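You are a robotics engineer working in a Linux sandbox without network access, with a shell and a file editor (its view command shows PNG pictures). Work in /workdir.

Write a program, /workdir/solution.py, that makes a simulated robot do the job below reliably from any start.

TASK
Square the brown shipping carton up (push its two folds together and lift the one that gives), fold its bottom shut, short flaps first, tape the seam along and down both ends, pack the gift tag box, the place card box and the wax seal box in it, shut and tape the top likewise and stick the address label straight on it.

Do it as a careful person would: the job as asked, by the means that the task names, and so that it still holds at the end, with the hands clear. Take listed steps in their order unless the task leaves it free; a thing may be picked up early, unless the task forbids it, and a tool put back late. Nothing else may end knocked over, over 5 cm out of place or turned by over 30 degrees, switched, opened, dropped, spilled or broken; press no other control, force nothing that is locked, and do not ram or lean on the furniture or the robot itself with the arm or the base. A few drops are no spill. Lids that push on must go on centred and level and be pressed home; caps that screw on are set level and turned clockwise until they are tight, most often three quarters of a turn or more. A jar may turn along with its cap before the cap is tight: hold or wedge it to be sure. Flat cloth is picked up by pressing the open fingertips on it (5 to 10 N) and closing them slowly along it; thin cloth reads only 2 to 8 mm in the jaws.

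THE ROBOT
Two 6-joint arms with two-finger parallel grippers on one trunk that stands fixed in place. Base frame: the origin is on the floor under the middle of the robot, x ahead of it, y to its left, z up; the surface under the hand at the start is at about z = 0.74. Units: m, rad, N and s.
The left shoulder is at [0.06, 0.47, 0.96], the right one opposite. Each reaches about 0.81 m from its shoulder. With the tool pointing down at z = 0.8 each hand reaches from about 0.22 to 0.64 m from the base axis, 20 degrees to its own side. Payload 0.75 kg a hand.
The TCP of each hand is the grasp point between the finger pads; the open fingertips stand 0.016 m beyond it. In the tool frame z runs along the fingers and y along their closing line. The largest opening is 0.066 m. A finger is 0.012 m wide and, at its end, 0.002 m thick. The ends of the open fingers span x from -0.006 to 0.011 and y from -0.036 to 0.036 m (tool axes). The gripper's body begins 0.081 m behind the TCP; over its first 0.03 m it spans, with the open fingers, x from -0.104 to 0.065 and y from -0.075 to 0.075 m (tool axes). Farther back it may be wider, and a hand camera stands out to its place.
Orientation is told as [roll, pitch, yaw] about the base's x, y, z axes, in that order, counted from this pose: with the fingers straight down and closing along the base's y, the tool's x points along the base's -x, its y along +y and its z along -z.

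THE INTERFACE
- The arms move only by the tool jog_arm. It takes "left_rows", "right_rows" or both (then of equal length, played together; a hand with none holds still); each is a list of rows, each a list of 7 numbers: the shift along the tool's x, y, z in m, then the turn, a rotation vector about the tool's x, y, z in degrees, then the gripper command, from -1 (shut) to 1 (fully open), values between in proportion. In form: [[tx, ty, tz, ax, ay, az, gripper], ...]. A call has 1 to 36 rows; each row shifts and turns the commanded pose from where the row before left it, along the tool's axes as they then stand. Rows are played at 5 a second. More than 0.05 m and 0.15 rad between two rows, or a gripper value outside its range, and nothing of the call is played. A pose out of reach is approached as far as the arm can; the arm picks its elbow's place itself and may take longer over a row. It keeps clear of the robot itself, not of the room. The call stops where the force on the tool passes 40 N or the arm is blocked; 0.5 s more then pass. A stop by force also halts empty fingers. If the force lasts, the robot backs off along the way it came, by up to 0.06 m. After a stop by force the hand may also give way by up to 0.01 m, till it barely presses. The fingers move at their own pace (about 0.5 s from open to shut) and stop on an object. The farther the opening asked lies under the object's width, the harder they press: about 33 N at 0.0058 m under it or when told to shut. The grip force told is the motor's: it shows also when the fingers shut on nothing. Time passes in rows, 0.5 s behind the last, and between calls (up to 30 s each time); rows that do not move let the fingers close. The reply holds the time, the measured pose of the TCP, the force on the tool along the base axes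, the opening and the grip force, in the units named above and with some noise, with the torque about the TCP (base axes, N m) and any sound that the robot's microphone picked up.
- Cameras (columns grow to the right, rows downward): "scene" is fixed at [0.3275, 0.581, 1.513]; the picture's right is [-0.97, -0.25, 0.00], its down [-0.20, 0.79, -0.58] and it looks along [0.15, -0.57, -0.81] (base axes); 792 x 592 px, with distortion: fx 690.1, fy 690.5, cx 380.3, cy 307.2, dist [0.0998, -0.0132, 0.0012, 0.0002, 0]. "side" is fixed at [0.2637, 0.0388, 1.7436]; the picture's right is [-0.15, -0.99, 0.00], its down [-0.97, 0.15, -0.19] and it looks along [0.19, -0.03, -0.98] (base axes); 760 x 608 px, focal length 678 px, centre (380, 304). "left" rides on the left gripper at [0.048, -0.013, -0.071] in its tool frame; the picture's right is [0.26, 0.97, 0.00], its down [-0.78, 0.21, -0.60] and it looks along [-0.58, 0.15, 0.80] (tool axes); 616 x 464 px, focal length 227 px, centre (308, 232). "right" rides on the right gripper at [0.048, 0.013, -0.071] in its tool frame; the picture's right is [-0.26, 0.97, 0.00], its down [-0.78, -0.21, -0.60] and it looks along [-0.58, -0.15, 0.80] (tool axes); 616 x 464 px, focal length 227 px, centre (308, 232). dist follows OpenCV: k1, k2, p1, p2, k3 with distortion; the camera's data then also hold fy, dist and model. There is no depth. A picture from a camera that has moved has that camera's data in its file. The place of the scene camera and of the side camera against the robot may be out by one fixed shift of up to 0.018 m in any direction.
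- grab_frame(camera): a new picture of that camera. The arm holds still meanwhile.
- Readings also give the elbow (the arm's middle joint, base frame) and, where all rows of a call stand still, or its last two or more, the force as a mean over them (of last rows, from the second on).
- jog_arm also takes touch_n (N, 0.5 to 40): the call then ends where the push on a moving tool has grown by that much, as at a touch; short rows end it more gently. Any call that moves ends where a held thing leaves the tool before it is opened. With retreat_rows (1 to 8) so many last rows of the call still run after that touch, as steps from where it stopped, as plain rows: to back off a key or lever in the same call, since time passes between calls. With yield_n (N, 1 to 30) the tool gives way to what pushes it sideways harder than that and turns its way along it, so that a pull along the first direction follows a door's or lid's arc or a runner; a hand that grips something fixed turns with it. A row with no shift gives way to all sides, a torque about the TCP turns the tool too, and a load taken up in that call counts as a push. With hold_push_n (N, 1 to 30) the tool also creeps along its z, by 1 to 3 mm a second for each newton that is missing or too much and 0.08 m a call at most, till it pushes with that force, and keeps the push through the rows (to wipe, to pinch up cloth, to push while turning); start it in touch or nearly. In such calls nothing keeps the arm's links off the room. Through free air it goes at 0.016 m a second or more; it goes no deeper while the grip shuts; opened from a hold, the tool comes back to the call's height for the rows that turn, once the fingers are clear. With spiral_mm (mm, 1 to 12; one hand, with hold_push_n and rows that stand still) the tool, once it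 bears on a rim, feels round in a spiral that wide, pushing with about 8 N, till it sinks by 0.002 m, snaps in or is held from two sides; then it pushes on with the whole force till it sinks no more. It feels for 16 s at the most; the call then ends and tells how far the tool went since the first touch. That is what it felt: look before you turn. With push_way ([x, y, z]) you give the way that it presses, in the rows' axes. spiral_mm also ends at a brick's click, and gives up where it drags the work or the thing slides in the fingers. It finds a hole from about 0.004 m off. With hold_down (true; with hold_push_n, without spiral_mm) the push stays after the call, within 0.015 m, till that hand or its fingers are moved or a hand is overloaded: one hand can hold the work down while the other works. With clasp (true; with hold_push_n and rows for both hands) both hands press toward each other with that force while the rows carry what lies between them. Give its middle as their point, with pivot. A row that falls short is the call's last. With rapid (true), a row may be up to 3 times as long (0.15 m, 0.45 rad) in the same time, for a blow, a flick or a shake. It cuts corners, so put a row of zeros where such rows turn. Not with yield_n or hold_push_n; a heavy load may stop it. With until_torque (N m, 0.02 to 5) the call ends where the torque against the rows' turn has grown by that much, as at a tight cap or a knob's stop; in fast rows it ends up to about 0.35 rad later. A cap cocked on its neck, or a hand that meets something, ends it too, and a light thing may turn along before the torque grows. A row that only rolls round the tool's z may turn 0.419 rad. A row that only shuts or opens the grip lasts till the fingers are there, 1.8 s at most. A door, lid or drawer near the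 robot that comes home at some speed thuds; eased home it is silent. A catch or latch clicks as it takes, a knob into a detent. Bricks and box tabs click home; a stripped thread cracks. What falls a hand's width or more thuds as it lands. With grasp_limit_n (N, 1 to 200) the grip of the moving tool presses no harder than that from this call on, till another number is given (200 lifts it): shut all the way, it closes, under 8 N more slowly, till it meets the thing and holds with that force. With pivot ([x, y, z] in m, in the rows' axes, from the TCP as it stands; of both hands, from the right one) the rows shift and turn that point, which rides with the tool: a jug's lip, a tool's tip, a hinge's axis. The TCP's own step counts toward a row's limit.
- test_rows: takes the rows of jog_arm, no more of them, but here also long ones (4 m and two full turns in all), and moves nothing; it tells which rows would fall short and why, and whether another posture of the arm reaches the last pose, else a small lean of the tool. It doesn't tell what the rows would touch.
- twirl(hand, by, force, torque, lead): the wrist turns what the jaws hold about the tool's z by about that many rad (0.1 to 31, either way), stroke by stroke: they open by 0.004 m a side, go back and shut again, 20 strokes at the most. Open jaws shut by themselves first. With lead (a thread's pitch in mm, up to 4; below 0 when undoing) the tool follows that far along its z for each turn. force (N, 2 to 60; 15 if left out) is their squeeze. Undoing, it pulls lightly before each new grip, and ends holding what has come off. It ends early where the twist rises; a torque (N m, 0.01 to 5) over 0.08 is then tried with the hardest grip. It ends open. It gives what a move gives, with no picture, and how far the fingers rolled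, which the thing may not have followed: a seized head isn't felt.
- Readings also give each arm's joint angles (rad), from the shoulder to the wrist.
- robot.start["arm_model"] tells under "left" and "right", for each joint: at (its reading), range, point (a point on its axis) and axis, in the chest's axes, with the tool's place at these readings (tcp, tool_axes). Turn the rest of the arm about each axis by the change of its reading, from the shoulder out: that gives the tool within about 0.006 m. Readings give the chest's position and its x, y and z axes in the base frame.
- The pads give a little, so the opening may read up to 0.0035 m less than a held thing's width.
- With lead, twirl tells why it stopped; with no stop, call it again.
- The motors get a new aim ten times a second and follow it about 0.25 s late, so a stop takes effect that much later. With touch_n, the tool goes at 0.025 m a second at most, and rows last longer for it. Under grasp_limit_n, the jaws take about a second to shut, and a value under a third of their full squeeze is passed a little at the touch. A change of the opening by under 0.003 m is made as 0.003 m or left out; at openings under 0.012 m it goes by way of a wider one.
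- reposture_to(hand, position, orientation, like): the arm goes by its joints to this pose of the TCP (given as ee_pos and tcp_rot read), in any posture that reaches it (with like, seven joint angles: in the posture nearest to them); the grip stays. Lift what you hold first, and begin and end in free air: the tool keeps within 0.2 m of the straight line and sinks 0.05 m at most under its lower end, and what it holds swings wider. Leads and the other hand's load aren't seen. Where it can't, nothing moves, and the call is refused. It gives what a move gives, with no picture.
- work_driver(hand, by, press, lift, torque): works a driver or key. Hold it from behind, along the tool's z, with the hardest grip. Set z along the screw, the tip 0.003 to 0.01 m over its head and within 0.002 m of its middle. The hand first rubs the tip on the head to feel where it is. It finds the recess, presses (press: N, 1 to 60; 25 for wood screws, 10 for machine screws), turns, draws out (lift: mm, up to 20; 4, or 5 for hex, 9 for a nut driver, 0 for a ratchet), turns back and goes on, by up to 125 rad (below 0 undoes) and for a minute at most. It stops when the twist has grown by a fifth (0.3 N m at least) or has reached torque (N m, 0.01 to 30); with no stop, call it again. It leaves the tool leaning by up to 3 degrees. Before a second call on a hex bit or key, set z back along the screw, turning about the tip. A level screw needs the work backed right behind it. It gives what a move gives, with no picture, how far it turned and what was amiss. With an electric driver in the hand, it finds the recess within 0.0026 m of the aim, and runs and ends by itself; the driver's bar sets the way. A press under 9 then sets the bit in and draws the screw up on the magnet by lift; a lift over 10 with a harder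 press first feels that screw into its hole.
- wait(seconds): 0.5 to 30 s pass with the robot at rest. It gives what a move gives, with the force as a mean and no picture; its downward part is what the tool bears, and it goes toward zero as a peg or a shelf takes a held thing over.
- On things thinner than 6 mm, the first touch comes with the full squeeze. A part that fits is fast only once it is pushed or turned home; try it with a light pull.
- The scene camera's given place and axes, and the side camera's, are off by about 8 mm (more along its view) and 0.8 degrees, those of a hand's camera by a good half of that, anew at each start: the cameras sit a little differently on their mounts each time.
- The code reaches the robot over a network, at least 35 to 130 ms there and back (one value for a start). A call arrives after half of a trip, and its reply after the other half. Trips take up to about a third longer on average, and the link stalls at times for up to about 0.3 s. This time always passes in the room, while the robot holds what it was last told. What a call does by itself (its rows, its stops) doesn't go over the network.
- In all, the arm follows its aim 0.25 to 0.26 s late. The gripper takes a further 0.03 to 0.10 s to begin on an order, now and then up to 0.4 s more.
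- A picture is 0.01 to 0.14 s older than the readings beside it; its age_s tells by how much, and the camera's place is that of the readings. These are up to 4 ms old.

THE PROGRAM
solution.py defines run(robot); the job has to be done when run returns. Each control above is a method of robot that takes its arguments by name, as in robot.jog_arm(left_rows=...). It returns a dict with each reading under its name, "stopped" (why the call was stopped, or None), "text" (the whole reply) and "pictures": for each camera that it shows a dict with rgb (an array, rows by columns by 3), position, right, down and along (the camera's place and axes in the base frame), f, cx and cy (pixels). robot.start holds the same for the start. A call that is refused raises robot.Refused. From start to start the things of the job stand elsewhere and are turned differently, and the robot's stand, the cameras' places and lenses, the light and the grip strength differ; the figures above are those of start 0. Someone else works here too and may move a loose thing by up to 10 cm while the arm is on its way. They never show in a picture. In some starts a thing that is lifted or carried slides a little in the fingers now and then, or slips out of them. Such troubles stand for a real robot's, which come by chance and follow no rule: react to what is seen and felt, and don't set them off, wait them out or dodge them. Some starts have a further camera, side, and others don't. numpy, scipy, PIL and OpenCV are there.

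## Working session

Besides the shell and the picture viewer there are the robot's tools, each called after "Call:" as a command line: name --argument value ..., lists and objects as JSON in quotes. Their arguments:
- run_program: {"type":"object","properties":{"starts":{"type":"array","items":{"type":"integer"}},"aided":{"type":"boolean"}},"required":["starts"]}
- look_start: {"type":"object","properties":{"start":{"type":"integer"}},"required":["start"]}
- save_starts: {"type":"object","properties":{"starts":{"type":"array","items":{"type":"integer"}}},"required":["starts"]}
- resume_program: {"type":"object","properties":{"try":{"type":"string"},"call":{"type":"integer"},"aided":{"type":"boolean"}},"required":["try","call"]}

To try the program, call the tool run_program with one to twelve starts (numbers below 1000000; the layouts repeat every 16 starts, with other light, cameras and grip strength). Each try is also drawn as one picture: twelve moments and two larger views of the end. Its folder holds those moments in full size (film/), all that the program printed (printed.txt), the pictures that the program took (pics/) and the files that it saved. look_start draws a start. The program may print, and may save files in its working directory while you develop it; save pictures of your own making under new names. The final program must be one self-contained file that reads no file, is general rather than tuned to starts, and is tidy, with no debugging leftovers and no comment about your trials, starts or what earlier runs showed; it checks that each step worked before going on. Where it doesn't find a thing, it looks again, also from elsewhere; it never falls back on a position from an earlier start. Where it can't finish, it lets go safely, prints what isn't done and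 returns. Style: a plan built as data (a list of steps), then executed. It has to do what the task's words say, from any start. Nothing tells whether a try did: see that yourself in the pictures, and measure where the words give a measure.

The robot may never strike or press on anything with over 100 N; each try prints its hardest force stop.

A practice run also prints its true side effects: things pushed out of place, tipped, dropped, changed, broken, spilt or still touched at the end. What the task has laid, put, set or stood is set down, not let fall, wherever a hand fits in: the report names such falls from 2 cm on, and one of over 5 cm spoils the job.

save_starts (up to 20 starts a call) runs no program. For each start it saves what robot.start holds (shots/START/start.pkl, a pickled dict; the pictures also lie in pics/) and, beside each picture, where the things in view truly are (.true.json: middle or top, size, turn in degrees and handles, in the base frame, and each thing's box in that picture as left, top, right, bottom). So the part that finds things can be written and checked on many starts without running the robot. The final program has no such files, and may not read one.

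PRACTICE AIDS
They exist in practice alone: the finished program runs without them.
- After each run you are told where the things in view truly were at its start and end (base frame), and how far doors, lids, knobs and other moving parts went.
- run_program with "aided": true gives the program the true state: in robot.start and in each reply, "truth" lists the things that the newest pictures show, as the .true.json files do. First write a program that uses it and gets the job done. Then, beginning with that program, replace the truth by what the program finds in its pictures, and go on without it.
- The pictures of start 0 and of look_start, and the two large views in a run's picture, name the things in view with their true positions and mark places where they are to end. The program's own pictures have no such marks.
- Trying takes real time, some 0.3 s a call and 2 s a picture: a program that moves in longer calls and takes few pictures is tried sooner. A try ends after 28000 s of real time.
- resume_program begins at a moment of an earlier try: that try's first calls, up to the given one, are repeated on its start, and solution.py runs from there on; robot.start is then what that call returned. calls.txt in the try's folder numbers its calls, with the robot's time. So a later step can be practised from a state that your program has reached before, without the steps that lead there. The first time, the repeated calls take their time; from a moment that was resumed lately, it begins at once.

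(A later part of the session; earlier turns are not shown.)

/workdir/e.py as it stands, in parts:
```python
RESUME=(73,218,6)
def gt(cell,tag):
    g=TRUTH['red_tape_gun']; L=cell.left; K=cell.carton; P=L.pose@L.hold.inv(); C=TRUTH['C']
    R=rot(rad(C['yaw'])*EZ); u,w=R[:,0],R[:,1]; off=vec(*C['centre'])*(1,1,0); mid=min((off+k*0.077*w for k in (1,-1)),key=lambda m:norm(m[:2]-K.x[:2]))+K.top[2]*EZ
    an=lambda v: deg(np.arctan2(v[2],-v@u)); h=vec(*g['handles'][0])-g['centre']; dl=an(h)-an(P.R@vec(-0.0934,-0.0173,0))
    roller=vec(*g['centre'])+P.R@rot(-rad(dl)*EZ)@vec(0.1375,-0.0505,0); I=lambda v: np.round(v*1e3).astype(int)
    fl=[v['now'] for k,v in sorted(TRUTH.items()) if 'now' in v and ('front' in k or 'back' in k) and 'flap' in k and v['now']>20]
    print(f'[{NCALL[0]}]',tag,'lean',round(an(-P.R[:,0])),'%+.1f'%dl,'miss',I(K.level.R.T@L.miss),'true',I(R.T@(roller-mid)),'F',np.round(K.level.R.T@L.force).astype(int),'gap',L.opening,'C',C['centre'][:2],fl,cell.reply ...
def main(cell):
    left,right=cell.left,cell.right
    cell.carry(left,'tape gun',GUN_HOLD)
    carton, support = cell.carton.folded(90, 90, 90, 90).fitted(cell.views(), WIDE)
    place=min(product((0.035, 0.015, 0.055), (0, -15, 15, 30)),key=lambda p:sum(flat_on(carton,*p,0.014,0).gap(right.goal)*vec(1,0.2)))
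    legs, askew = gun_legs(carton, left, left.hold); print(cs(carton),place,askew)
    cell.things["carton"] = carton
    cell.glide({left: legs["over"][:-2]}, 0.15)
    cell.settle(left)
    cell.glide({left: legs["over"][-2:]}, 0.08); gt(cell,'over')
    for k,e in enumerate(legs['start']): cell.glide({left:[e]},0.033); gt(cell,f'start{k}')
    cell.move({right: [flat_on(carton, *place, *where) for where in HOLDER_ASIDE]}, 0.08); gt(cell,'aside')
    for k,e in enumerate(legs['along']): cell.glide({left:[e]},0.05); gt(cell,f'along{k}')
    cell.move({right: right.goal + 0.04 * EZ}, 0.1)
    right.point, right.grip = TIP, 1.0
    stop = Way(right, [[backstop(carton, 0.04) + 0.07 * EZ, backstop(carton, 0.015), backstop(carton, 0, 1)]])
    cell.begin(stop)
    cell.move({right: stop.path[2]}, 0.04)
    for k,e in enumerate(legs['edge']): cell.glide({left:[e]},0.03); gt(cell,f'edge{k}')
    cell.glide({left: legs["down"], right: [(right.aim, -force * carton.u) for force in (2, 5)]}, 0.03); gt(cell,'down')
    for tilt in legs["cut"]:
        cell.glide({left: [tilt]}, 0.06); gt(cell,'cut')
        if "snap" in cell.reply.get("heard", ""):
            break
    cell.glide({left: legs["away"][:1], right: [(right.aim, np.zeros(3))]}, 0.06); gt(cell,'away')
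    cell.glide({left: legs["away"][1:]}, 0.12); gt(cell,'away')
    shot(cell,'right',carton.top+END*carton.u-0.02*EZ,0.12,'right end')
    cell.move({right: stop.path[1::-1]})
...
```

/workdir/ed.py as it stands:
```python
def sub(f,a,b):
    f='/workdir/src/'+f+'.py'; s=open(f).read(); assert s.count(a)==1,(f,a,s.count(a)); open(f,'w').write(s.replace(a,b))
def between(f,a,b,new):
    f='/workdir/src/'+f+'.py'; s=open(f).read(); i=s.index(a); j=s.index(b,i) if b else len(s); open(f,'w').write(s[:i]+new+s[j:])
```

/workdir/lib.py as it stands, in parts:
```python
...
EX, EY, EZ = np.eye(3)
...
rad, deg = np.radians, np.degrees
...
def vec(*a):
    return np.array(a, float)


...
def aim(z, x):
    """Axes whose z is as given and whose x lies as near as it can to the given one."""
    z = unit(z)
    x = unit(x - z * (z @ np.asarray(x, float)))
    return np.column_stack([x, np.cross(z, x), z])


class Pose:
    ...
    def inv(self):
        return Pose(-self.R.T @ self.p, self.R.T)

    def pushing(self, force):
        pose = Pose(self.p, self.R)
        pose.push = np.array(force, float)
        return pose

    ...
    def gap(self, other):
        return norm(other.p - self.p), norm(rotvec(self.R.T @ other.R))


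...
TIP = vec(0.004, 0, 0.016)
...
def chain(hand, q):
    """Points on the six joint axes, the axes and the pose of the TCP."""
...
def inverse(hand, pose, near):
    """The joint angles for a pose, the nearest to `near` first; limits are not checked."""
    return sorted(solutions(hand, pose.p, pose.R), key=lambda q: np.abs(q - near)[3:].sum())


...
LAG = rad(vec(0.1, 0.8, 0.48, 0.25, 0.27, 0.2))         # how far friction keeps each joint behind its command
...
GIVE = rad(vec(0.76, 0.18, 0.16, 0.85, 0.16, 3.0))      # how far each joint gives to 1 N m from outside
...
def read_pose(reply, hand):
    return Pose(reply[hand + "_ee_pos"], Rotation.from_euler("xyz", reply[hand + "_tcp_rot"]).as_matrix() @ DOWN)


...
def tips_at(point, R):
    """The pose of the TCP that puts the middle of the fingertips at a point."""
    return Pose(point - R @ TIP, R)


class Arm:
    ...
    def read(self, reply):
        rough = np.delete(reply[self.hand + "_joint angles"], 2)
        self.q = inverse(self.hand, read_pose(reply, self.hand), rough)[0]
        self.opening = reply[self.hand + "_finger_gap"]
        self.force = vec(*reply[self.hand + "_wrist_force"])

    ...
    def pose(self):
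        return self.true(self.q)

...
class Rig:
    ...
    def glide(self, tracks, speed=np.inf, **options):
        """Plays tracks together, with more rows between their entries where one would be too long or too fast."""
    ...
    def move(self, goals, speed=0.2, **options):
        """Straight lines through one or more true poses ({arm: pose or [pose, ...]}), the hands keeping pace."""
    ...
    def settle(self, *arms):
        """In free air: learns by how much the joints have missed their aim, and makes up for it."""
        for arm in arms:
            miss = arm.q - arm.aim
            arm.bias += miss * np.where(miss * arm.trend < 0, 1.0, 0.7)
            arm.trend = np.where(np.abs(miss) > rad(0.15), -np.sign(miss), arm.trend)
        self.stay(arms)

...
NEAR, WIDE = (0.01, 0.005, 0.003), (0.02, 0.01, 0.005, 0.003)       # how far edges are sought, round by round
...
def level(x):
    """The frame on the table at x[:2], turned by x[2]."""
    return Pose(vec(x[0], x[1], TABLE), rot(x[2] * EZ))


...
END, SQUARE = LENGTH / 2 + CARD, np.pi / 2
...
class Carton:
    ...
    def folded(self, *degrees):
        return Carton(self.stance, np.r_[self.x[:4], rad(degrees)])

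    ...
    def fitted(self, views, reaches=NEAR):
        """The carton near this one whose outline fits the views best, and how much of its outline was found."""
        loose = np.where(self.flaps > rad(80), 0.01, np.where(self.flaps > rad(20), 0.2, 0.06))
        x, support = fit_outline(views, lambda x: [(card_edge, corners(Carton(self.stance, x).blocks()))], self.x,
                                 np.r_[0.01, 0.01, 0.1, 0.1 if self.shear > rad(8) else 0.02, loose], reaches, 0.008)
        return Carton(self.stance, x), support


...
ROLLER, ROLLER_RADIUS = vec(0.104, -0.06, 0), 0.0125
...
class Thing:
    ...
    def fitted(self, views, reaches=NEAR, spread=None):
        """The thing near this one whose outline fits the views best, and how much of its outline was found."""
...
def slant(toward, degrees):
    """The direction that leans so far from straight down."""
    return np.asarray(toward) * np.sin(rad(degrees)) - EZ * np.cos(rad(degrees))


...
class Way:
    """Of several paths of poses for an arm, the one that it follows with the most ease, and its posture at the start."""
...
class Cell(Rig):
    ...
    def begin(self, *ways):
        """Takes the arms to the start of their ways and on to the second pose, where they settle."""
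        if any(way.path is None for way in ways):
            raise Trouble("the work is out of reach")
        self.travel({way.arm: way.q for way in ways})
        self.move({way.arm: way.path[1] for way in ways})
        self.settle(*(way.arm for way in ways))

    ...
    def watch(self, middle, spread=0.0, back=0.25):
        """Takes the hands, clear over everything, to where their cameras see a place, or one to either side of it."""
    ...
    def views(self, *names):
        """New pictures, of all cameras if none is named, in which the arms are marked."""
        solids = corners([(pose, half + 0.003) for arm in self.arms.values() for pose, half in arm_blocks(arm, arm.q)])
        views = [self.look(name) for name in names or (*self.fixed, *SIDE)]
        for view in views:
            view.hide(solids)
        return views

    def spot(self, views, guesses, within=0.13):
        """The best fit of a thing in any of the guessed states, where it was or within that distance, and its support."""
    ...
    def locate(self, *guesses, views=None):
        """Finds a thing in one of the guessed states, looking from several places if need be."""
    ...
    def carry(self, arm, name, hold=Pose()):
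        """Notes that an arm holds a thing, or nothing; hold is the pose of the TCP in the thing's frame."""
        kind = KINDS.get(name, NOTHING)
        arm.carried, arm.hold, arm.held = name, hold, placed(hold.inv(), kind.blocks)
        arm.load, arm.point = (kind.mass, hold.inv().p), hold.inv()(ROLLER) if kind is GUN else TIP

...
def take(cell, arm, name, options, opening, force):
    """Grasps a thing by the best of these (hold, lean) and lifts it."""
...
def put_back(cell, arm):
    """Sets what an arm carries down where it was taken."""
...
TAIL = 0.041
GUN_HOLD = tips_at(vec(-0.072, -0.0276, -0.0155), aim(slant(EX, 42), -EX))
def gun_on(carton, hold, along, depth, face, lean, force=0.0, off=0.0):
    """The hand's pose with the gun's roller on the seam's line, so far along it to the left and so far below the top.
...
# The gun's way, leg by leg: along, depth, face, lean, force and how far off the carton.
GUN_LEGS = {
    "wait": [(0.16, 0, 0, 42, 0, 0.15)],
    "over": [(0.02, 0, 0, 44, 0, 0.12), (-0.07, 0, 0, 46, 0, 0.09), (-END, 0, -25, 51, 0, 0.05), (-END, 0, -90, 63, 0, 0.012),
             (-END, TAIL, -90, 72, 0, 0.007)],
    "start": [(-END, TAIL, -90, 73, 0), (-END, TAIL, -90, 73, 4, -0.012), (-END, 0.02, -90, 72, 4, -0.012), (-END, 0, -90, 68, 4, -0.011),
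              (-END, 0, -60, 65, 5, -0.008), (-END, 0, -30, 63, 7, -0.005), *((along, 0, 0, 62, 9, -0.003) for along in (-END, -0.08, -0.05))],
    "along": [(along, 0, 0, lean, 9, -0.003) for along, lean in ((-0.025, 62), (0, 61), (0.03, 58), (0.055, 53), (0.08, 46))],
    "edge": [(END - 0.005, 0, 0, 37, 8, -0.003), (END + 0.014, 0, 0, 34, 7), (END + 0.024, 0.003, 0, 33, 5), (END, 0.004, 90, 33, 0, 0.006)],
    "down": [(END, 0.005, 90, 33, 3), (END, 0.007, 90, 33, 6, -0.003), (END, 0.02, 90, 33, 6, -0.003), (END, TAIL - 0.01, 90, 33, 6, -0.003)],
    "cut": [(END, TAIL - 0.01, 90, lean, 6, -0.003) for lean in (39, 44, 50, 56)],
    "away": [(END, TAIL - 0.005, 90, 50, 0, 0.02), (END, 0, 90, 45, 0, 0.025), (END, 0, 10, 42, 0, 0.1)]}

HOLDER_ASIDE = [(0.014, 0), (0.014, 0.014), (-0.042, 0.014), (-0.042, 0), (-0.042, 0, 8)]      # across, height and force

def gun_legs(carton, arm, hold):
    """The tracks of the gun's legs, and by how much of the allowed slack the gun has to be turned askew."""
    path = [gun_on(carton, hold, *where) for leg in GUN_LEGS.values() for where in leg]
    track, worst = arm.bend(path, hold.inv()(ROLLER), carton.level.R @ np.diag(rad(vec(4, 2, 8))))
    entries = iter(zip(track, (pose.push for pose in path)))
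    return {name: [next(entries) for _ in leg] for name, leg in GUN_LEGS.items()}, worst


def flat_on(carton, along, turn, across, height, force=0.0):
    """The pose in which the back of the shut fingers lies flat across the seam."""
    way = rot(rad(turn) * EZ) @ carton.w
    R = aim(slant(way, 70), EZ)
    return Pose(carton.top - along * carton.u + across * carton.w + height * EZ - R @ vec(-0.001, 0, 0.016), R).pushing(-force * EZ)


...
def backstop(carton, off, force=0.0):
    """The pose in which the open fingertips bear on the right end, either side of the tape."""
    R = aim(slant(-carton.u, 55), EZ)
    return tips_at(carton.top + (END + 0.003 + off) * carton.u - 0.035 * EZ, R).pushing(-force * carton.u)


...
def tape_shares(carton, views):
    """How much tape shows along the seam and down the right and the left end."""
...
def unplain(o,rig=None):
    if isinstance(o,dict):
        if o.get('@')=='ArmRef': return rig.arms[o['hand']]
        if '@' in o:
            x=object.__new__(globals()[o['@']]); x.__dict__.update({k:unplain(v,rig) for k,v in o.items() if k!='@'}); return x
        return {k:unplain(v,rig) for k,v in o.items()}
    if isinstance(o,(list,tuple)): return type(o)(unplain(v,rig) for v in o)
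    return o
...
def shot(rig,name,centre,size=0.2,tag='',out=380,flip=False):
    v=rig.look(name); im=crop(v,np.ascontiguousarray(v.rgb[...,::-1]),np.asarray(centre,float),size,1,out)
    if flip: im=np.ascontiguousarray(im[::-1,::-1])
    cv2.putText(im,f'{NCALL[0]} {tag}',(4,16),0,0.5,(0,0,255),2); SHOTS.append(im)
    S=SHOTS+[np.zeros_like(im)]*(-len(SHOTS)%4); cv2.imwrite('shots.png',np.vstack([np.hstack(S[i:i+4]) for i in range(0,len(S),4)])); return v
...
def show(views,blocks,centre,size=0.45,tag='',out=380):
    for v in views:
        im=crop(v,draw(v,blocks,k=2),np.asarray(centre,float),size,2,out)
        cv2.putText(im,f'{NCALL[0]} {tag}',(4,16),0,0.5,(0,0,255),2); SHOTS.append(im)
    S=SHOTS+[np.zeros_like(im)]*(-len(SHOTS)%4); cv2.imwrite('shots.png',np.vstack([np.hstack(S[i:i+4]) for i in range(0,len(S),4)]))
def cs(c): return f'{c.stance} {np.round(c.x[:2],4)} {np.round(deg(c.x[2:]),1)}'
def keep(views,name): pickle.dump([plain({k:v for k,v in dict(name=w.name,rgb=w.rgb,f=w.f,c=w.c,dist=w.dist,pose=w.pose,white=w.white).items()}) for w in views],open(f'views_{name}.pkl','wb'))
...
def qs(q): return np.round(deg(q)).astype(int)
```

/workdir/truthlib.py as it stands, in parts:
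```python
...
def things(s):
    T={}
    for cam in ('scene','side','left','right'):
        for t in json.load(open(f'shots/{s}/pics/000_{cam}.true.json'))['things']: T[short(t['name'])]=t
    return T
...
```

```bash
cd /workdir; cat > gf.py <<'E'
# gf.py run start a b: roller force from the joints' deflection, and the moment read about the TCP
import sys,glob; from lib import *
run,st,a,b=map(int,sys.argv[1:5])
d=glob.glob(f'/workdir/runs/{run:03d}_start{st}')[0]; L=pickle.load(open(d+'/log.pkl','rb'))
for e in L:
    r=e['rep']
    if a<=e['n']<=b and e['name']=='jog_arm' and 'left' in e['hands']:
        A=e['arms']['left']; q=inverse('left',read_pose(r,'left'),np.delete(r['left_joint angles'],2))[0]; P,X,tcp=chain('left',q+A['err'][:6]); G=tcp@GUN_HOLD.inv()
        K=unplain(e['state']['rig']['things'])['carton']; J=np.cross(X,G(ROLLER)-P); W=1/(LAG+rad(0.1))
        F=-A['push']+np.linalg.lstsq(J*(GIVE*W)[:,None],(q-A['aim'])*W,rcond=None)[0]
        M=vec(*r['left_wrist_torque'])-np.cross(G.p-tcp.p,-9.81*0.36*EZ); lever=K.level.R.T@(G(ROLLER)-tcp.p); M=K.level.R.T@M
        print(e['n'],'F',np.round(K.level.R.T@F,1),'ff',np.round(-K.level.R.T@A['push'],1),'dq',np.round(deg(q-A['aim']),1),'M',np.round(M,2),'N top %.1f wall %.1f'%(-M[1]/lever[0],M[1]/lever[2]),r['left_finger_gap'],r.get('heard',''))
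E
python3 gf.py 75 6 223 256 | cut -c1-170; python3 gf.py 73 15 193 212| cut -c1-170;  python3 gf.py 73 15 439 454| cut -c1-170
```

```text
223 F [-1.2 -0.4 -1.8] ff [0. 0. 0.] dq [-0.  -0.2  0.5  0.2 -0.1 -0.8] M [ 0.14 -0.08 -0.12] N top 0.9 wall 0.5 0.0216 
224 F [-0.5 -0.1 -0.1] ff [0. 0. 0.] dq [-0.   0.2 -0.2  0.   0.1 -0.2] M [-0.11 -0.16 -0.16] N top 1.8 wall 1.0 0.0216 
225 F [ 1.6  0.5 -0.4] ff [0. 0. 0.] dq [ 0.1  0.1 -0.1  0.  -0.2  0.6] M [ 0.12 -0.16 -0.09] N top 5.1 wall 0.9 0.0216 
226 F [ 1.7  0.6 -0.3] ff [0. 0. 0.] dq [ 0.1  0.4 -0.4 -0.   0.   0.6] M [ 0.12 -0.16 -0.11] N top 5.7 wall 0.8 0.0216 
227 F [7.2 0.8 0.5] ff [ 4.   0.  -0.8] dq [ 0.2  0.8 -0.6 -0.3 -0.5  1.3] M [ 0.08 -0.74 -0.26] N top 26.8 wall 4.0 0.0219 
228 F [ 5.9  0.6 -1.6] ff [ 4.   0.  -0.8] dq [ 0.1  0.8 -0.4 -0.  -0.   0.7] M [-0.08 -0.44  0.06] N top 15.5 wall 2.4 0.0219 
229 F [ 5.7  0.5 -1.1] ff [ 4.   0.  -0.8] dq [ 0.1  0.9 -0.1 -0.1 -0.   0.6] M [-0.07 -0.56 -0.11] N top 14.5 wall 3.1 0.0219 
230 F [4.3 0.2 1.9] ff [ 4.8 -0.   1.6] dq [-0.1  1.2 -0.4 -0.2 -0.  -0.2] M [-0.17 -0.31  0.09] N top 7.0 wall 1.7 0.0219 
231 F [5.2 0.5 1.2] ff [ 4.7 -0.   5.4] dq [-0.1  1.9 -0.7  0.3  0.1 -0.3] M [-0.05 -0.45  0.1 ] N top 9.1 wall 2.5 0.0219 
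232 F [ 7.6  2.1 -0. ] ff [ 1.8 -0.   9. ] dq [ 0.1  1.8  0.2  0.5 -0.5  1. ] M [-0.16 -0.53  0.1 ] N top 9.6 wall 3.0 0.0219 
233 F [11.7  2.1 -0.8] ff [1.8 0.  9. ] dq [ 0.8  1.8  0.2  0.7 -0.9  2.4] M [-0.13 -0.84  0.16] N top 14.1 wall 4.7 0.0235 rip
234 F [5.4 1.9 4.2] ff [1.8 0.  9. ] dq [-0.1  0.5 -0.2  0.3 -0.3  0.7] M [-0.08 -0.49  0.12] N top 8.3 wall 2.8 0.024 rip
236 F [5.4 2.  5. ] ff [1.8 0.  9. ] dq [-0.1  0.5 -0.1  0.1 -0.5  0.7] M [-0.11 -0.49  0.12] N top 8.2 wall 2.7 0.024 rip
237 F [3.9 1.6 5. ] ff [1.8 0.  9. ] dq [-0.2  0.4 -0.   0.1 -0.3  0.2] M [-0.02 -0.46  0.14] N top 7.6 wall 2.6 0.024 rip
238 F [4.2 1.8 2.6] ff [1.8 0.  9. ] dq [-0.2  0.5 -0.   0.4 -0.3 -0.2] M [-0.02 -0.45  0.17] N top 6.6 wall 2.6 0.024 
239 F [ 6.4  4.  -2.7] ff [1.8 0.  9. ] dq [-0.6  0.6  0.   0.6 -0.5 -0.7] M [-0.04 -0.45  0.18] N top 5.4 wall 2.7 0.0238 rip
240 F [ 0.8 -0.7  8.7] ff [1.8 0.  9. ] dq [ 0.1  0.6 -0.  -0.1  0.4 -0.4] M [-0.05 -0.48  0.23] N top 4.7 wall 3.1 0.0232 
248 F [ 1.6 -0.4  4.3] ff [ 1.6 -0.   8. ] dq [ 0.1  0.7 -0.2  0.3  0.3 -1. ] M [ 0.04 -0.52  0.25] N top 4.2 wall 3.7 0.0227 
249 F [-0.6  0.6  3.9] ff [1.4 0.  7. ] dq [-0.5  0.6 -0.1 -0.3 -0.2 -1.6] M [-0.2  -0.13 -0.18] N top 1.0 wall 1.0 0.0219 rip
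250 F [-7.7 -6.8  3.9] ff [1. 0. 5.] dq [ 0.3  0.7 -0.1  0.7  0.3 -2.5] M [-0.01 -0.02  0.2 ] N top 0.2 wall 0.1 0.0216 
251 F [ 6.5  4.4 -9.6] ff [0. 0. 0.] dq [-0.   1.  -0.2  0.6  0.2 -1.2] M [-0.14  0.01 -0.14] N top -0.0 wall -0.0 0.0219 
252 F [  6.2   5.4 -12.5] ff [-6.  -0.   1.2] dq [ 0.7  1.1 -0.4  0.4  0.1 -0.7] M [-0.1   0.33 -0.17] N top -2.5 wall -2.5 0.0232 
253 F [ 2.7  2.9 -8.7] ff [-6.  -0.   1.2] dq [ 0.7  1.1 -0.5  0.2 -0.2 -0.1] M [0.13 0.47 0.13] N top -3.9 wall -3.3 0.0235 
254 F [ 0.1  1.8 -3.1] ff [-6.  -0.   1.2] dq [ 0.6  0.9 -0.2 -0.3  0.   0.9] M [-0.04  0.38 -0.05] N top -3.5 wall -2.5 0.0235 snap
255 F [-1.4 -1.9  5.2] ff [0. 0. 0.] dq [ 0.3  0.3 -0.3 -0.4  0.3  0.7] M [ 0.06 -0.14 -0.23] N top 1.6 wall 0.9 0.0235 
256 F [ 3.2  3.2 -3.9] ff [0. 0. 0.] dq [-0.4  0.2 -0.3  0.4 -0.4 -0.2] M [ 0.08 -0.12 -0.13] N top 1.0 wall 0.8 0.0235 
193 F [-0.7 -0.4  0.9] ff [0. 0. 0.] dq [ 0.1  0.1  0.1 -0.2 -0.1 -0. ] M [-0.02 -0.22 -0.15] N top 2.5 wall 1.3 0.0217 
194 F [-0.2 -0.2  0. ] ff [0. 0. 0.] dq [ 0.   0.2 -0.  -0.   0.1 -0. ] M [ 0.14 -0.12 -0.18] N top 1.3 wall 0.7 0.0217 
195 F [ 0.5  0.2 -2.8] ff [0. 0. 0.] dq [-0.   0.1 -0.3  0.4  0.1  0. ] M [ 0.03 -0.16 -0.14] N top 5.7 wall 0.9 0.0217 
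196 F [2.6 0.9 5.1] ff [ 1.8 -0.   9. ] dq [-0.2  0.2 -0.1  0.3 -0.1 -0.4] M [-0.01 -0.48  0.18] N top 6.6 wall 2.8 0.022 rip, rip, rip, rip
198 F [1.  1.  6.4] ff [ 1.8 -0.   9. ] dq [-0.5  0.2  0.2  0.2 -0.  -1. ] M [-0.14 -0.47  0.16] N top 4.0 wall 3.2 0.022 rip, rip, rip
206 F [ 12.7  10.2 -10.3] ff [0. 0. 0.] dq [-0.1  0.6 -0.1 -0.6  0.1  0.2] M [-0.09 -0.05 -0.23] N top 0.3 wall 0.4 0.0217 rip
207 F [-6.5 -0.2 -4. ] ff [-6.  -0.   1.2] dq [-0.   0.5 -0.1  0.4 -0.3 -1.7] M [-0.09  0.49 -0.16] N top -3.7 wall -3.7 0.022 rip
208 F [ 2.3  4.2 -8.5] ff [-6.  -0.   1.2] dq [ 0.5  0.8  0.1 -0.5  0.2 -0.1] M [0.17 0.66 0.18] N top -5.5 wall -4.6 0.022 
209 F [-0.6  2.7 -5.1] ff [-6.  -0.   1.2] dq [ 0.4  0.6  0.1 -0.5  0.1  0.2] M [-0.11  0.41 -0.27] N top -3.8 wall -2.7 0.022 
210 F [-3.1  1.8 -4.4] ff [-6.  -0.   1.2] dq [ 0.1  0.7 -0.1  0.2  0.3 -0.2] M [ 0.05  0.37 -0.16] N top -4.0 wall -2.3 0.022 snap
211 F [ 2.8  2.3 -0.9] ff [0. 0. 0.] dq [ 0.   0.2 -0.2 -0.5 -0.1  0.7] M [0.04 0.12 0.15] N top -1.3 wall -0.8 0.022 
212 F [-0.   0.2 -1.4] ff [0. 0. 0.] dq [-0.1 -0.3  0.2  0.4 -0.  -0.4] M [ 0.14 -0.15 -0.13] N top 1.3 wall 1.1 0.022 
439 F [ 0.7  0.8 -3.5] ff [0. 0. 0.] dq [-0.3  0.2 -0.5  0.7  0.3 -0.5] M [ 0.14 -0.14 -0.19] N top 1.5 wall 0.9 0.0217 
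440 F [ 0.6  0.8 -4.2] ff [0. 0. 0.] dq [-0.2 -0.4  0.2  0.5 -0.3 -0.2] M [-0.05 -0.2  -0.14] N top 5.8 wall 1.1 0.0217 
441 F [ 4.3  2.8 -3.4] ff [ 1.8 -0.   9. ] dq [-0.6  0.5 -0.4  1.3 -0.1 -1.3] M [-0.03 -0.44  0.22] N top 5.8 wall 2.6 0.0217 rip, rip, rip, rip
443 F [-2.2 -0.9  4.9] ff [ 1.8 -0.   9. ] dq [-0.8  0.5 -0.1  1.  -0.3 -2.5] M [-0.06 -0.53 -0.02] N top 4.4 wall 3.6 0.0217 rip
451 F [ 0.1  1.6 -1.9] ff [0. 0. 0.] dq [-0.4  0.3 -0.2  0.1 -0.6 -0.5] M [-0.23  0.08  0.  ] N top -0.6 wall -0.6 0.0217 
452 F [  3.9   9.  -14.6] ff [-6.  -0.   1.2] dq [ 0.1  0.4 -0.  -0.1  0.2 -2.1] M [-0.16  0.75 -0.1 ] N top -5.6 wall -5.8 0.022 rip, rip
453 F [-20.8 -14.2  13.6] ff [-6.  -0.   1.2] dq [ 0.1  0.1 -0.  -0.9 -0.6 -0.5] M [0.2  0.43 0.12] N top -3.5 wall -3.0 0.0223 snap, rip, snap, rip
454 F [-25.7 -23.8  46.4] ff [0. 0. 0.] dq [-0.7  0.2 -0.  -3.7 -0.2  3.8] M [ 0.11 -0.15  0.07] N top 1.6 wall 1.0 0.0223 
```

```bash
cd /workdir; for a in "6 221 236" "6 294 309" "9 228 243" "12 188 203"; do echo == $a; python3 gf.py 73 $a | sed 's/ F .* dq/ dq/' | cut -c1-170; done; ls runs | tail -30 | tr '\n' ' '
```

```text
== 6 221 236
221 dq [ 0.2 -0.1  0.3  0.2  0.1  0.5] M [-0.21  0.08  0.12] N top -2.7 wall -0.4 0.0216 
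222 dq [-0.   0.8  0.   0.4 -0.2  0.1] M [-0.09 -0.4   0.12] N top 5.7 wall 2.3 0.0227 rip
224 dq [ 0.3  0.7  0.1  0.6  0.2 -1.2] M [-0.05 -0.46  0.14] N top 4.0 wall 3.1 0.0227 snap
232 dq [-0.2  0.8  0.1 -1.5 -0.6  1.3] M [0.   0.04 0.18] N top -0.3 wall -0.3 0.0219 rip
233 dq [ 0.5  0.7  0.1  0.2  0.  -0.4] M [ 0.05  0.39 -0.21] N top -3.0 wall -2.9 0.0227 
234 dq [ 0.8  0.8 -0.1  0.4  0.3  0.1] M [-0.06  0.36 -0.26] N top -3.0 wall -2.6 0.023 
235 dq [-0.3  0.5  0.2 -0.6 -0.2  1.6] M [ 0.05  0.09 -0.23] N top -0.8 wall -0.6 0.023 
236 dq [-0.1  0.4 -0.3  0.4  0.   0.7] M [ 0.05  0.19 -0.25] N top -2.0 wall -1.2 0.023 
== 6 294 309
294 dq [-0.1 -0.2 -0.1  0.3 -0.3  0. ] M [ 0.07 -0.18 -0.13] N top 5.9 wall 1.0 0.0219 
295 dq [-0.2  0.6 -0.2  0.5 -0.2 -0.6] M [-0.03 -0.34  0.15] N top 4.7 wall 2.0 0.0221 rip, rip
297 dq [-0.4  0.9 -0.3  0.5 -0.  -2.2] M [-0.05 -0.32  0.19] N top 2.7 wall 2.2 0.0219 rip, snap
305 dq [ 0.4  0.6 -0.4  1.2  0.4 -1.8] M [0.01 0.03 0.18] N top -0.2 wall -0.2 0.0219 
306 dq [ 0.9  0.8 -0.3  0.   0.4 -0.8] M [ 0.01  0.43 -0.35] N top -3.2 wall -3.3 0.0227 
307 dq [ 0.7  0.9 -0.7  0.8  0.4 -0.6] M [ 0.13  0.41 -0.07] N top -3.4 wall -2.9 0.023 
308 dq [ 0.6  0.8 -0.4 -0.1  0.3  0.4] M [-0.04  0.34 -0.29] N top -3.1 wall -2.2 0.023 
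309 dq [ 0.1  0.6 -0.4  0.1 -0.1  0.2] M [ 0.05  0.4  -0.23] N top -4.2 wall -2.5 0.0232 
== 9 228 243
228 dq [-0.2  0.   0.   0.1 -0.2  0.3] M [ 0.11 -0.15 -0.06] N top 4.5 wall 0.8 0.0216 
229 dq [-0.4  0.2 -0.3  0.6 -0.3 -0.3] M [-0.04 -0.5   0.14] N top 6.3 wall 3.0 0.0219 rip, rip
231 dq [-0.   0.2  0.2 -0.5  0.3  0.3] M [-0.13 -0.56  0.13] N top 4.6 wall 4.0 0.0219 rip, rip, rip
239 dq [ 0.2  0.4 -0.3  2.5  0.2 -3.2] M [-0.11  0.02 -0.17] N top -0.1 wall -0.1 0.0216 
240 dq [ 0.2  0.8 -0.2 -0.1  0.4 -2.1] M [-0.05  0.7  -0.27] N top -5.2 wall -5.4 0.0219 rip, rip
241 dq [ 0.4  0.9 -0.4  0.4  0.3 -1.6] M [0.16 0.72 0.09] N top -5.8 wall -5.1 0.0221 
242 dq [ 0.6  0.9 -0.2 -0.4  0.7 -0.2] M [-0.11  0.55 -0.26] N top -4.9 wall -3.7 0.0221 
243 dq [-0.1  0.7 -0.4  0.1  0.1 -0.6] M [ 0.12  0.48 -0.15] N top -5.0 wall -3.0 0.0221 snap
== 12 188 203
188 dq [-0.  -0.3 -0.4  0.2  0.4 -0.4] M [ 0.15 -0.13 -0.13] N top 4.7 wall 0.7 0.0219 
189 dq [-0.2  0.1 -0.1  0.6 -0.3 -0.5] M [-0.11 -0.44  0.19] N top 6.1 wall 2.6 0.0219 rip, rip, rip
191 dq [-0.   0.2 -0.4  1.1  0.6 -1.8] M [-0.09 -0.52  0.21] N top 4.4 wall 3.5 0.0219 rip, rip, rip
199 dq [-0.4  0.7 -0.7  0.3 -0.4 -1.4] M [-0.15 -0.05 -0.12] N top 0.4 wall 0.4 0.0219 rip
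200 dq [ 0.2  1.  -0.7  0.1  0.3 -1.7] M [-0.17  0.48 -0.18] N top -3.7 wall -3.6 0.0219 rip
201 dq [ 0.3  0.5 -0.4  0.5  0.2 -1. ] M [0.18 0.47 0.18] N top -4.0 wall -3.3 0.0219 
202 dq [ 0.4  0.6 -0.6  0.5  0.6 -1. ] M [-0.04  0.47 -0.13] N top -4.4 wall -3.1 0.0219 
203 dq [ 0.   0.8 -0.7 -0.   0.6 -0.3] M [-0.    0.48 -0.18] N top -5.2 wall -3.0 0.0221 snap
054_start15 055_start15 056_start15 057_start15 058_start15 059_start15 060_start15 061_start15 062_start15 063_start15 064_start15 065_start15 066_start15 067_start15 068_start15 069_start15 069_start3 070_start3 071_start1 071_start15 071_start3 072_start3 073_start1 073_start12 073_start15 073_start6 073_start8 073_start9 074_start1 075_start6 
```

```bash
cd /workdir
python3 - <<'E'
s=open('e.py').read(); i=s.index('def main')
open('gt.py','w').write(s[s.index('def gt'):i])
open('e.py','w').write(s[:i]+'''def main(cell):
    left,right=cell.left,cell.right
    carton = cell.things['carton'] = cell.carton.folded(90, 90, 90, 90)
    for tag,tip,lam,roll in (('V0',(-0.072,-0.0155),42,-1),('V1',(-0.066,-0.024),42,1),('V2',(-0.066,-0.021),49,1),('V3',(-0.066,-0.024),34,-1),('V4',(-0.072,-0.008),49,-1)):
        hold=tips_at(vec(tip[0], -0.0276, tip[1]), aim(slant(EX, lam), roll*EX))
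        try:
            if tag!='V0':
                take(cell, left, "tape gun", [(hold, rad(vec(*lean, 0))) for lean in ((0,0),(6,0),(-6,0))], 0.047, 200)
            cell.carry(left,'tape gun',hold)
            way=Way(left,[[gun_on(carton,hold,-0.06,0,0,40,0,off) for off in (0.1,0.02,0)]]); cell.begin(way); print(tag,qs(way.q))
            cell.move({left:way.path[2]},0.05)
            for f in (0,6,10,14,18,0):
                cell.move({left:gun_on(carton,hold,-0.06,0,0,40,f,-0.0004*f).pushing(-f*EZ)},0.03)
                G=left.pose@hold.inv(); M=(vec(*cell.reply['left_wrist_torque'])-np.cross(G.p-left.pose.p,-9.81*0.36*EZ))@carton.w
                g=TRUTH['red_tape_gun']; h=vec(*g['handles'][0])-g['centre']; an=lambda v: deg(np.arctan2(v[2],-v@carton.u))
                print(f'  f={f} M={M:.2f} N={-M/((G(ROLLER)-left.pose.p)@carton.u):.1f} turn={an(h)-an(G.R@vec(-0.0934,-0.0173,0)):.1f} gap={left.opening} centre',np.round(G.inv()(g['centre']),3),cell.reply.get('heard',''))
                if f==18: shot(cell,'left',left.pose.p,0.1,tag)
            cell.move({left:way.path[0]}); put_back(cell,left); cell.things['tape gun']=cell.spot(cell.views(*cell.fixed),[cell.things['tape gun']])[0]
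        except Trouble as e: print(tag,'TROUBLE',e)
''')
E
./mk e.py
```

```text
(no output)
```

Call:
resume_program --try "runs/073_start6" --call 218 --aided true

```text
start 6: the program ran to its end; ended at 500 s after 144 calls; force stops 0; side effects: order front bottom is still touched; picture: runs/076_start6/film.png
truly, at the start (base frame, m): gift tag box middle [0.516, -0.454, 0.764], turned -141.0 degrees; brown shipping carton inside top [0.398, 0.014, 0.818], turned -95.0 degrees; place card box middle [0.397, -0.537, 0.763], turned -141.0 degrees; wax seal box middle [0.406, -0.433, 0.766], turned -141.0 degrees; address label middle [0.307, 0.278, 0.815], turned -118.0 degrees; brown shipping carton right bottom flap middle [0.343, -0.162, 0.744], turned to -0.0 degrees (shut 90.0, open 0.0); brown shipping carton back bottom flap middle [0.341, -0.132, 0.751], turned to 0.0 degrees (shut 90.0, open 0.0); brown shipping carton left bottom flap middle [0.36, 0.047, 0.748], turned to 0.0 degrees (shut 90.0, open 0.0); brown shipping carton front bottom flap middle [0.354, 0.017, 0.742], turned to 0.0 degrees (shut 90.0, open 0.0); brown shipping carton right wall middle [0.422, -0.169, 0.744], turned to 2.0 degrees (shut 90.0, open 0.0); brown shipping carton back wall middle [0.425, -0.139, 0.751], turned to 178.0 degrees (shut 90.0, open 0.0); brown shipping carton left wall middle [0.44, 0.04, 0.748], turned to 2.0 degrees (shut 90.0, open 0.0); brown shipping carton right top flap middle [0.502, -0.176, 0.744], turned to -0.0 degrees (shut 90.0, open 0.0); brown shipping carton back top flap middle [0.508, -0.146, 0.751], turned to 0.0 degrees (shut 90.0, open 0.0); label feeder middle [0.347, 0.257, 0.777], turned -118.0 degrees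; brown shipping carton left top flap middle [0.52, 0.033, 0.748], turned to 0.0 degrees (shut 90.0, open 0.0)
truly, at the end (base frame, m): brown shipping carton middle [0.303, 0.019, 0.861], turned -79.0 degrees; gift tag box middle [0.516, -0.454, 0.764], turned -141.0 degrees; brown shipping carton inside top [0.378, 0.033, 0.901], turned -79.0 degrees; place card box middle [0.397, -0.537, 0.763], turned -141.0 degrees; wax seal box middle [0.406, -0.433, 0.766], turned -141.0 degrees; address label middle [0.307, 0.278, 0.815], turned -118.0 degrees; brown shipping carton back bottom flap middle [0.417, 0.034, 0.907], turned to 90.3 degrees (shut 90.0, open 0.0); brown shipping carton front bottom flap middle [0.34, 0.026, 0.907], turned to 90.3 degrees (shut 90.0, open 0.0); brown shipping carton left bottom flap middle [0.365, 0.097, 0.903], turned to 90.0 degrees (shut 90.0, open 0.0); brown shipping carton right bottom flap middle [0.393, -0.037, 0.903], turned to 90.0 degrees (shut 90.0, open 0.0); brown shipping carton back wall middle [0.455, 0.041, 0.861], turned to 92.6 degrees (shut 90.0, open 0.0); brown shipping carton left wall middle [0.359, 0.135, 0.861], turned to 87.4 degrees (shut 90.0, open 0.0); brown shipping carton right wall middle [0.399, -0.075, 0.861], turned to 87.4 degrees (shut 90.0, open 0.0); brown shipping carton back top flap middle [0.455, 0.041, 0.778], turned to 0.1 degrees (shut 90.0, open 0.0); brown shipping carton left top flap middle [0.359, 0.135, 0.782], turned to -0.2 degrees (shut 90.0, open 0.0); brown shipping carton front top flap middle [0.304, 0.019, 0.778], turned to 2.0 degrees (shut 90.0, open 0.0)
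truly, parts that move: brown shipping carton right bottom flap turns from 90 (shut) to 0 (open) degrees: -0 at the start, -0 to 90 on the way, 90 at the end; brown shipping carton back bottom flap turns from 90 (shut) to 0 (open) degrees: 0 at the start, 0 to 90.3 on the way, 90.3 at the end; brown shipping carton left bottom flap turns from 90 (shut) to 0 (open) degrees: 0 at the start, 0 to 90 on the way, 90 at the end; brown shipping carton front bottom flap turns from 90 (shut) to 0 (open) degrees: 0 at the start, 0 to 90.3 on the way, 90.3 at the end; brown shipping carton right wall turns from 90 (shut) to 0 (open) degrees: 2 at the start, 2 to 87.4 on the way, 87.4 at the end; brown shipping carton back wall turns from 90 (shut) to 0 (open) degrees: 178 at the start, 92.6 to 178 on the way, 92.6 at the end; brown shipping carton left wall turns from 90 (shut) to 0 (open) degrees: 2 at the start, 2 to 87.4 on the way, 87.4 at the end; brown shipping carton right top flap turns from 90 (shut) to 0 (open) degrees: -0 at the start, -0 to -0 on the way, -0 at the end
```

```bash
cd /workdir; grep -v ">>" runs/076_start6/out.txt | cut -c1-170; cp runs/076_start6/shots.png v/s.png
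```

```text
V0 [ 63  -4  96 -53  45 -57]
  f=0 M=-0.25 N=2.1 turn=0.4 gap=0.0216 centre [-0.034 -0.011 -0.007] 
  f=6 M=-0.85 N=7.0 turn=-1.5 gap=0.0219 centre [-0.035 -0.01  -0.007] rip
  f=10 M=-0.98 N=8.1 turn=-4.9 gap=0.0227 centre [-0.036 -0.008 -0.007] 
  f=14 M=-1.23 N=10.3 turn=-7.1 gap=0.0235 centre [-0.037 -0.006 -0.007] 
  f=18 M=-1.23 N=10.5 turn=-11.7 gap=0.0251 centre [-0.039 -0.003 -0.007] rip
  f=0 M=-0.10 N=0.8 turn=-0.8 gap=0.0219 centre [-0.033 -0.01  -0.004] 
V1 [ 61  -3  95 -52  44 121]
  f=0 M=-0.30 N=2.4 turn=-0.2 gap=0.0219 centre [-0.034 -0.011 -0.012] 
  f=6 M=-0.90 N=7.4 turn=-1.3 gap=0.0221 centre [-0.036 -0.01  -0.012] 
  f=10 M=-0.94 N=7.7 turn=-4.6 gap=0.023 centre [-0.038 -0.008 -0.013] 
  f=14 M=-1.15 N=9.5 turn=-7.0 gap=0.0238 centre [-0.039 -0.006 -0.013] 
  f=18 M=-1.68 N=14.1 turn=-7.9 gap=0.024 centre [-0.04  -0.006 -0.013] 
  f=0 M=-0.15 N=1.2 turn=-0.4 gap=0.0219 centre [-0.035 -0.01  -0.012] 
V2 [ 58  -4  95 -38  40 108]
  f=0 M=0.02 N=-0.2 turn=-0.1 gap=0.0216 centre [-0.039 -0.011 -0.02 ] 
  f=6 M=-0.69 N=5.7 turn=-0.6 gap=0.0219 centre [-0.039 -0.011 -0.02 ] 
  f=10 M=-0.90 N=7.5 turn=-3.1 gap=0.0224 centre [-0.04  -0.009 -0.019] 
  f=14 M=-1.03 N=8.6 turn=-6.3 gap=0.0232 centre [-0.042 -0.008 -0.02 ] 
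  f=18 M=-1.54 N=12.8 turn=-7.1 gap=0.0235 centre [-0.042 -0.007 -0.02 ] 
  f=0 M=-0.15 N=1.2 turn=-0.1 gap=0.0219 centre [-0.039 -0.01  -0.019] 
V3 [ 66   0  95 -65  51 -46]
  f=0 M=-0.14 N=1.2 turn=-0.0 gap=0.0219 centre [-0.035 -0.011 -0.009] 
  f=6 M=-0.69 N=5.9 turn=-0.4 gap=0.0219 centre [-0.036 -0.011 -0.009] rip
  f=10 M=-0.93 N=8.1 turn=-2.7 gap=0.0227 centre [-0.037 -0.009 -0.009] rip
  f=14 M=-0.94 N=8.3 turn=-7.9 gap=0.024 centre [-0.04  -0.007 -0.009] 
  f=18 M=-1.20 N=10.8 turn=-9.7 gap=0.0246 centre [-0.041 -0.005 -0.009] 
  f=0 M=-0.11 N=1.0 turn=0.0 gap=0.0219 centre [-0.037 -0.011 -0.009] 
V4 [ 61  -6  96 -40  42 -69]
  f=0 M=-0.02 N=0.2 turn=-0.4 gap=0.0216 centre [-0.038 -0.01  -0.006] 
  f=6 M=-0.65 N=5.3 turn=-0.8 gap=0.0219 centre [-0.038 -0.01  -0.007] rip
  f=10 M=-0.84 N=6.9 turn=-2.9 gap=0.0221 centre [-0.039 -0.009 -0.007] 
  f=14 M=-1.10 N=9.1 turn=-6.1 gap=0.0232 centre [-0.041 -0.007 -0.006] rip
  f=18 M=-1.37 N=11.5 turn=-8.5 gap=0.024 centre [-0.041 -0.006 -0.006] 
  f=0 M=-0.09 N=0.7 turn=0.1 gap=0.0219 centre [-0.037 -0.011 -0.005] 
```

```bash
cd /workdir
python3 - <<'E'
from ed import *
between('l_tape','GUN_LEGS = {','HOLDER_ASIDE','''GUN_LEGS = {
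    "wait": [(0.16, 0, 0, 42, 0, 0.15)],
    "over": [(0.02, 0, 0, 44, 0, 0.12), (-0.07, 0, 0, 46, 0, 0.09), (-END, 0, -25, 51, 0, 0.05), (-END, 0, -90, 63, 0, 0.012),
             (-END, TAIL, -90, 72, 0, 0.007)],
    "start": [(-END, TAIL, -90, 73, 0), (-END, TAIL, -90, 73, 10, -0.008), (-END, 0.02, -90, 72, 10, -0.008), (-END, -0.006, -90, 68, 9, -0.006),
              (-END, -0.014, -90, 66, 7, -0.004), (-0.097, 0, 0, 63, 9), (-0.08, 0, 0, 62, 12, -0.003), (-0.05, 0, 0, 62, 12, -0.003)],
    "along": [(along, 0, 0, lean, 12, -0.003) for along, lean in ((-0.025, 62), (0, 61), (0.03, 57), (0.055, 51), (0.08, 43))],
    "edge": [(END - 0.005, 0, 0, 32, 11, -0.003), (END + 0.014, 0, 0, 28, 8), (END + 0.024, 0.002, 0, 26, 4), (END, 0, 90, 25, 0, 0.006)],
    "down": [(END, 0.002, 90, 25, 4), *((END, depth, 90, 25, 10, -0.006) for depth in (0.003, 0.017, TAIL - 0.01))],
    "cut": [(END, TAIL - 0.01, 90, lean, 7, -0.004) for lean in (35, 41, 46, 51, 56)],
    "away": [(END, TAIL - 0.005, 90, 48, 0, 0.02), (END, 0, 90, 45, 0, 0.025), (END, 0, 10, 42, 0, 0.1)]}

''')
g=open('gt.py').read().replace("'F',np.round(K.level.R.T@L.force).astype(int),","'M %.2f'%((vec(*cell.reply['left_wrist_torque'])-np.cross(P.p-L.pose.p,-9.81*0.36*EZ))@K.w),'q',qs(L.q[1:5]),")
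open('gt.py','w').write(g)
open('e75.py','w').write('''def main(cell):
    left,right=cell.left,cell.right
    cell.carry(left,'tape gun',GUN_HOLD)
    carton, support = cell.carton.folded(90, 90, 90, 90).fitted(cell.views(), WIDE)
    place=min(product((0.035, 0.015, 0.055), (0, -15, 15, 30)),key=lambda p:sum(flat_on(carton,*p,0.014,0).gap(right.goal)*vec(1,0.2)))
    legs, askew = gun_legs(carton, left, left.hold); print(cs(carton),place,askew)
    cell.things["carton"] = carton
    cell.glide({left: legs["over"][:-2]}, 0.15)
    cell.settle(left)
    cell.glide({left: legs["over"][-2:]}, 0.08); gt(cell,'over')
    for k,e in enumerate(legs['start']): cell.glide({left:[e]},0.033); gt(cell,f'start{k}')
    cell.move({right: [flat_on(carton, *place, *where) for where in HOLDER_ASIDE]}, 0.08); gt(cell,'aside')
    for k,e in enumerate(legs['along']): cell.glide({left:[e]},0.05); gt(cell,f'along{k}')
    cell.move({right: right.goal + 0.04 * EZ}, 0.1)
    right.point, right.grip = TIP, 1.0
    stop = Way(right, [[backstop(carton, 0.04) + 0.07 * EZ, backstop(carton, 0.015), backstop(carton, 0, 1)]])
    cell.begin(stop)
    cell.move({right: stop.path[2]}, 0.04)
    for k,e in enumerate(legs['edge']): cell.glide({left:[e]},0.03); gt(cell,f'edge{k}')
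    cell.glide({left: legs["down"][:2], right: [(right.aim, -force * carton.u) for force in (2, 6)]}, 0.03); gt(cell,'down')
    for k,e in enumerate(legs['down'][2:]): cell.glide({left:[e]},0.03); gt(cell,f'down{k}')
    for tilt in legs["cut"]:
        cell.glide({left: [tilt]}, 0.06); gt(cell,'cut')
        if "snap" in cell.reply.get("heard", ""):
            break
    cell.glide({left: legs["away"][:1], right: [(right.aim, np.zeros(3))]}, 0.06); gt(cell,'away')
    cell.glide({left: legs["away"][1:]}, 0.12); gt(cell,'away')
    cell.move({right: stop.path[1::-1]})
    shot(cell,'right',carton.top+END*carton.u-0.02*EZ,0.16,'right end')
    put_back(cell,left); cell.watch(carton.top); views=cell.views(); carton=cell.locate(carton,views=views); print(tape_shares(carton,views)); keep(views,'end')
    show(views[:3],[],carton.top,0.34)
''')
open('e.py','w').write('RESUME=(73,218,6)\n'+g+open('e75.py').read())
E
./mk e.py
```

```text
(no output)
```

Call:
resume_program --try "runs/073_start6" --call 218 --aided true

```text
start 6: the program ran to its end; ended at 385 s after 54 calls; force stops 0; side effects: none; picture: runs/077_start6/film.png
truly, at the start (base frame, m): gift tag box middle [0.516, -0.454, 0.764], turned -141.0 degrees; brown shipping carton inside top [0.398, 0.014, 0.818], turned -95.0 degrees; place card box middle [0.397, -0.537, 0.763], turned -141.0 degrees; wax seal box middle [0.406, -0.433, 0.766], turned -141.0 degrees; address label middle [0.307, 0.278, 0.815], turned -118.0 degrees; brown shipping carton right bottom flap middle [0.343, -0.162, 0.744], turned to -0.0 degrees (shut 90.0, open 0.0); brown shipping carton back bottom flap middle [0.341, -0.132, 0.751], turned to 0.0 degrees (shut 90.0, open 0.0); brown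 shipping carton left bottom flap middle [0.36, 0.047, 0.748], turned to 0.0 degrees (shut 90.0, open 0.0); brown shipping carton front bottom flap middle [0.354, 0.017, 0.742], turned to 0.0 degrees (shut 90.0, open 0.0); brown shipping carton right wall middle [0.422, -0.169, 0.744], turned to 2.0 degrees (shut 90.0, open 0.0); brown shipping carton back wall middle [0.425, -0.139, 0.751], turned to 178.0 degrees (shut 90.0, open 0.0); brown shipping carton left wall middle [0.44, 0.04, 0.748], turned to 2.0 degrees (shut 90.0, open 0.0); brown shipping carton right top flap middle [0.502, -0.176, 0.744], turned to -0.0 degrees (shut 90.0, open 0.0); brown shipping carton back top flap middle [0.508, -0.146, 0.751], turned to 0.0 degrees (shut 90.0, open 0.0); label feeder middle [0.347, 0.257, 0.777], turned -118.0 degrees; brown shipping carton left top flap middle [0.52, 0.033, 0.748], turned to 0.0 degrees (shut 90.0, open 0.0)
truly, at the end (base frame, m): brown shipping carton middle [0.315, 0.018, 0.861], turned -81.0 degrees; gift tag box middle [0.516, -0.454, 0.764], turned -141.0 degrees; brown shipping carton inside top [0.391, 0.031, 0.901], turned -81.0 degrees; place card box middle [0.397, -0.537, 0.763], turned -141.0 degrees; wax seal box middle [0.406, -0.433, 0.766], turned -141.0 degrees; address label middle [0.307, 0.278, 0.815], turned -118.0 degrees; brown shipping carton left bottom flap middle [0.379, 0.097, 0.903], turned to 89.7 degrees (shut 90.0, open 0.0); brown shipping carton right bottom flap middle [0.403, -0.039, 0.903], turned to 89.7 degrees (shut 90.0, open 0.0); brown shipping carton left wall middle [0.374, 0.135, 0.861], turned to 88.6 degrees (shut 90.0, open 0.0); brown shipping carton front bottom flap middle [0.352, 0.025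, 0.907], turned to 90.0 degrees (shut 90.0, open 0.0); brown shipping carton right wall middle [0.408, -0.076, 0.861], turned to 88.6 degrees (shut 90.0, open 0.0); label feeder middle [0.347, 0.257, 0.777], turned -118.0 degrees; brown shipping carton back bottom flap middle [0.429, 0.034, 0.907], turned to 90.0 degrees (shut 90.0, open 0.0); brown shipping carton left top flap middle [0.374, 0.135, 0.782], turned to -0.2 degrees (shut 90.0, open 0.0); brown shipping carton right top flap middle [0.408, -0.076, 0.782], turned to 0.1 degrees (shut 90.0, open 0.0); brown shipping carton front top flap middle [0.316, 0.018, 0.778], turned to 1.5 degrees (shut 90.0, open 0.0)
truly, parts that move: brown shipping carton right bottom flap turns from 90 (shut) to 0 (open) degrees: -0 at the start, -0 to 90 on the way, 89.7 at the end; brown shipping carton back bottom flap turns from 90 (shut) to 0 (open) degrees: 0 at the start, 0 to 90.1 on the way, 90 at the end; brown shipping carton left bottom flap turns from 90 (shut) to 0 (open) degrees: 0 at the start, 0 to 90 on the way, 89.7 at the end; brown shipping carton front bottom flap turns from 90 (shut) to 0 (open) degrees: 0 at the start, 0 to 90.3 on the way, 90 at the end; brown shipping carton right wall turns from 90 (shut) to 0 (open) degrees: 2 at the start, 2 to 88.6 on the way, 88.6 at the end; brown shipping carton back wall turns from 90 (shut) to 0 (open) degrees: 178 at the start, 91.4 to 178 on the way, 91.4 at the end; brown shipping carton left wall turns from 90 (shut) to 0 (open) degrees: 2 at the start, 2 to 88.6 on the way, 88.6 at the end; brown shipping carton right top flap turns from 90 (shut) to 0 (open) degrees: -0 at the start, -0 to 0.1 on the way, 0.1 at the end
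```

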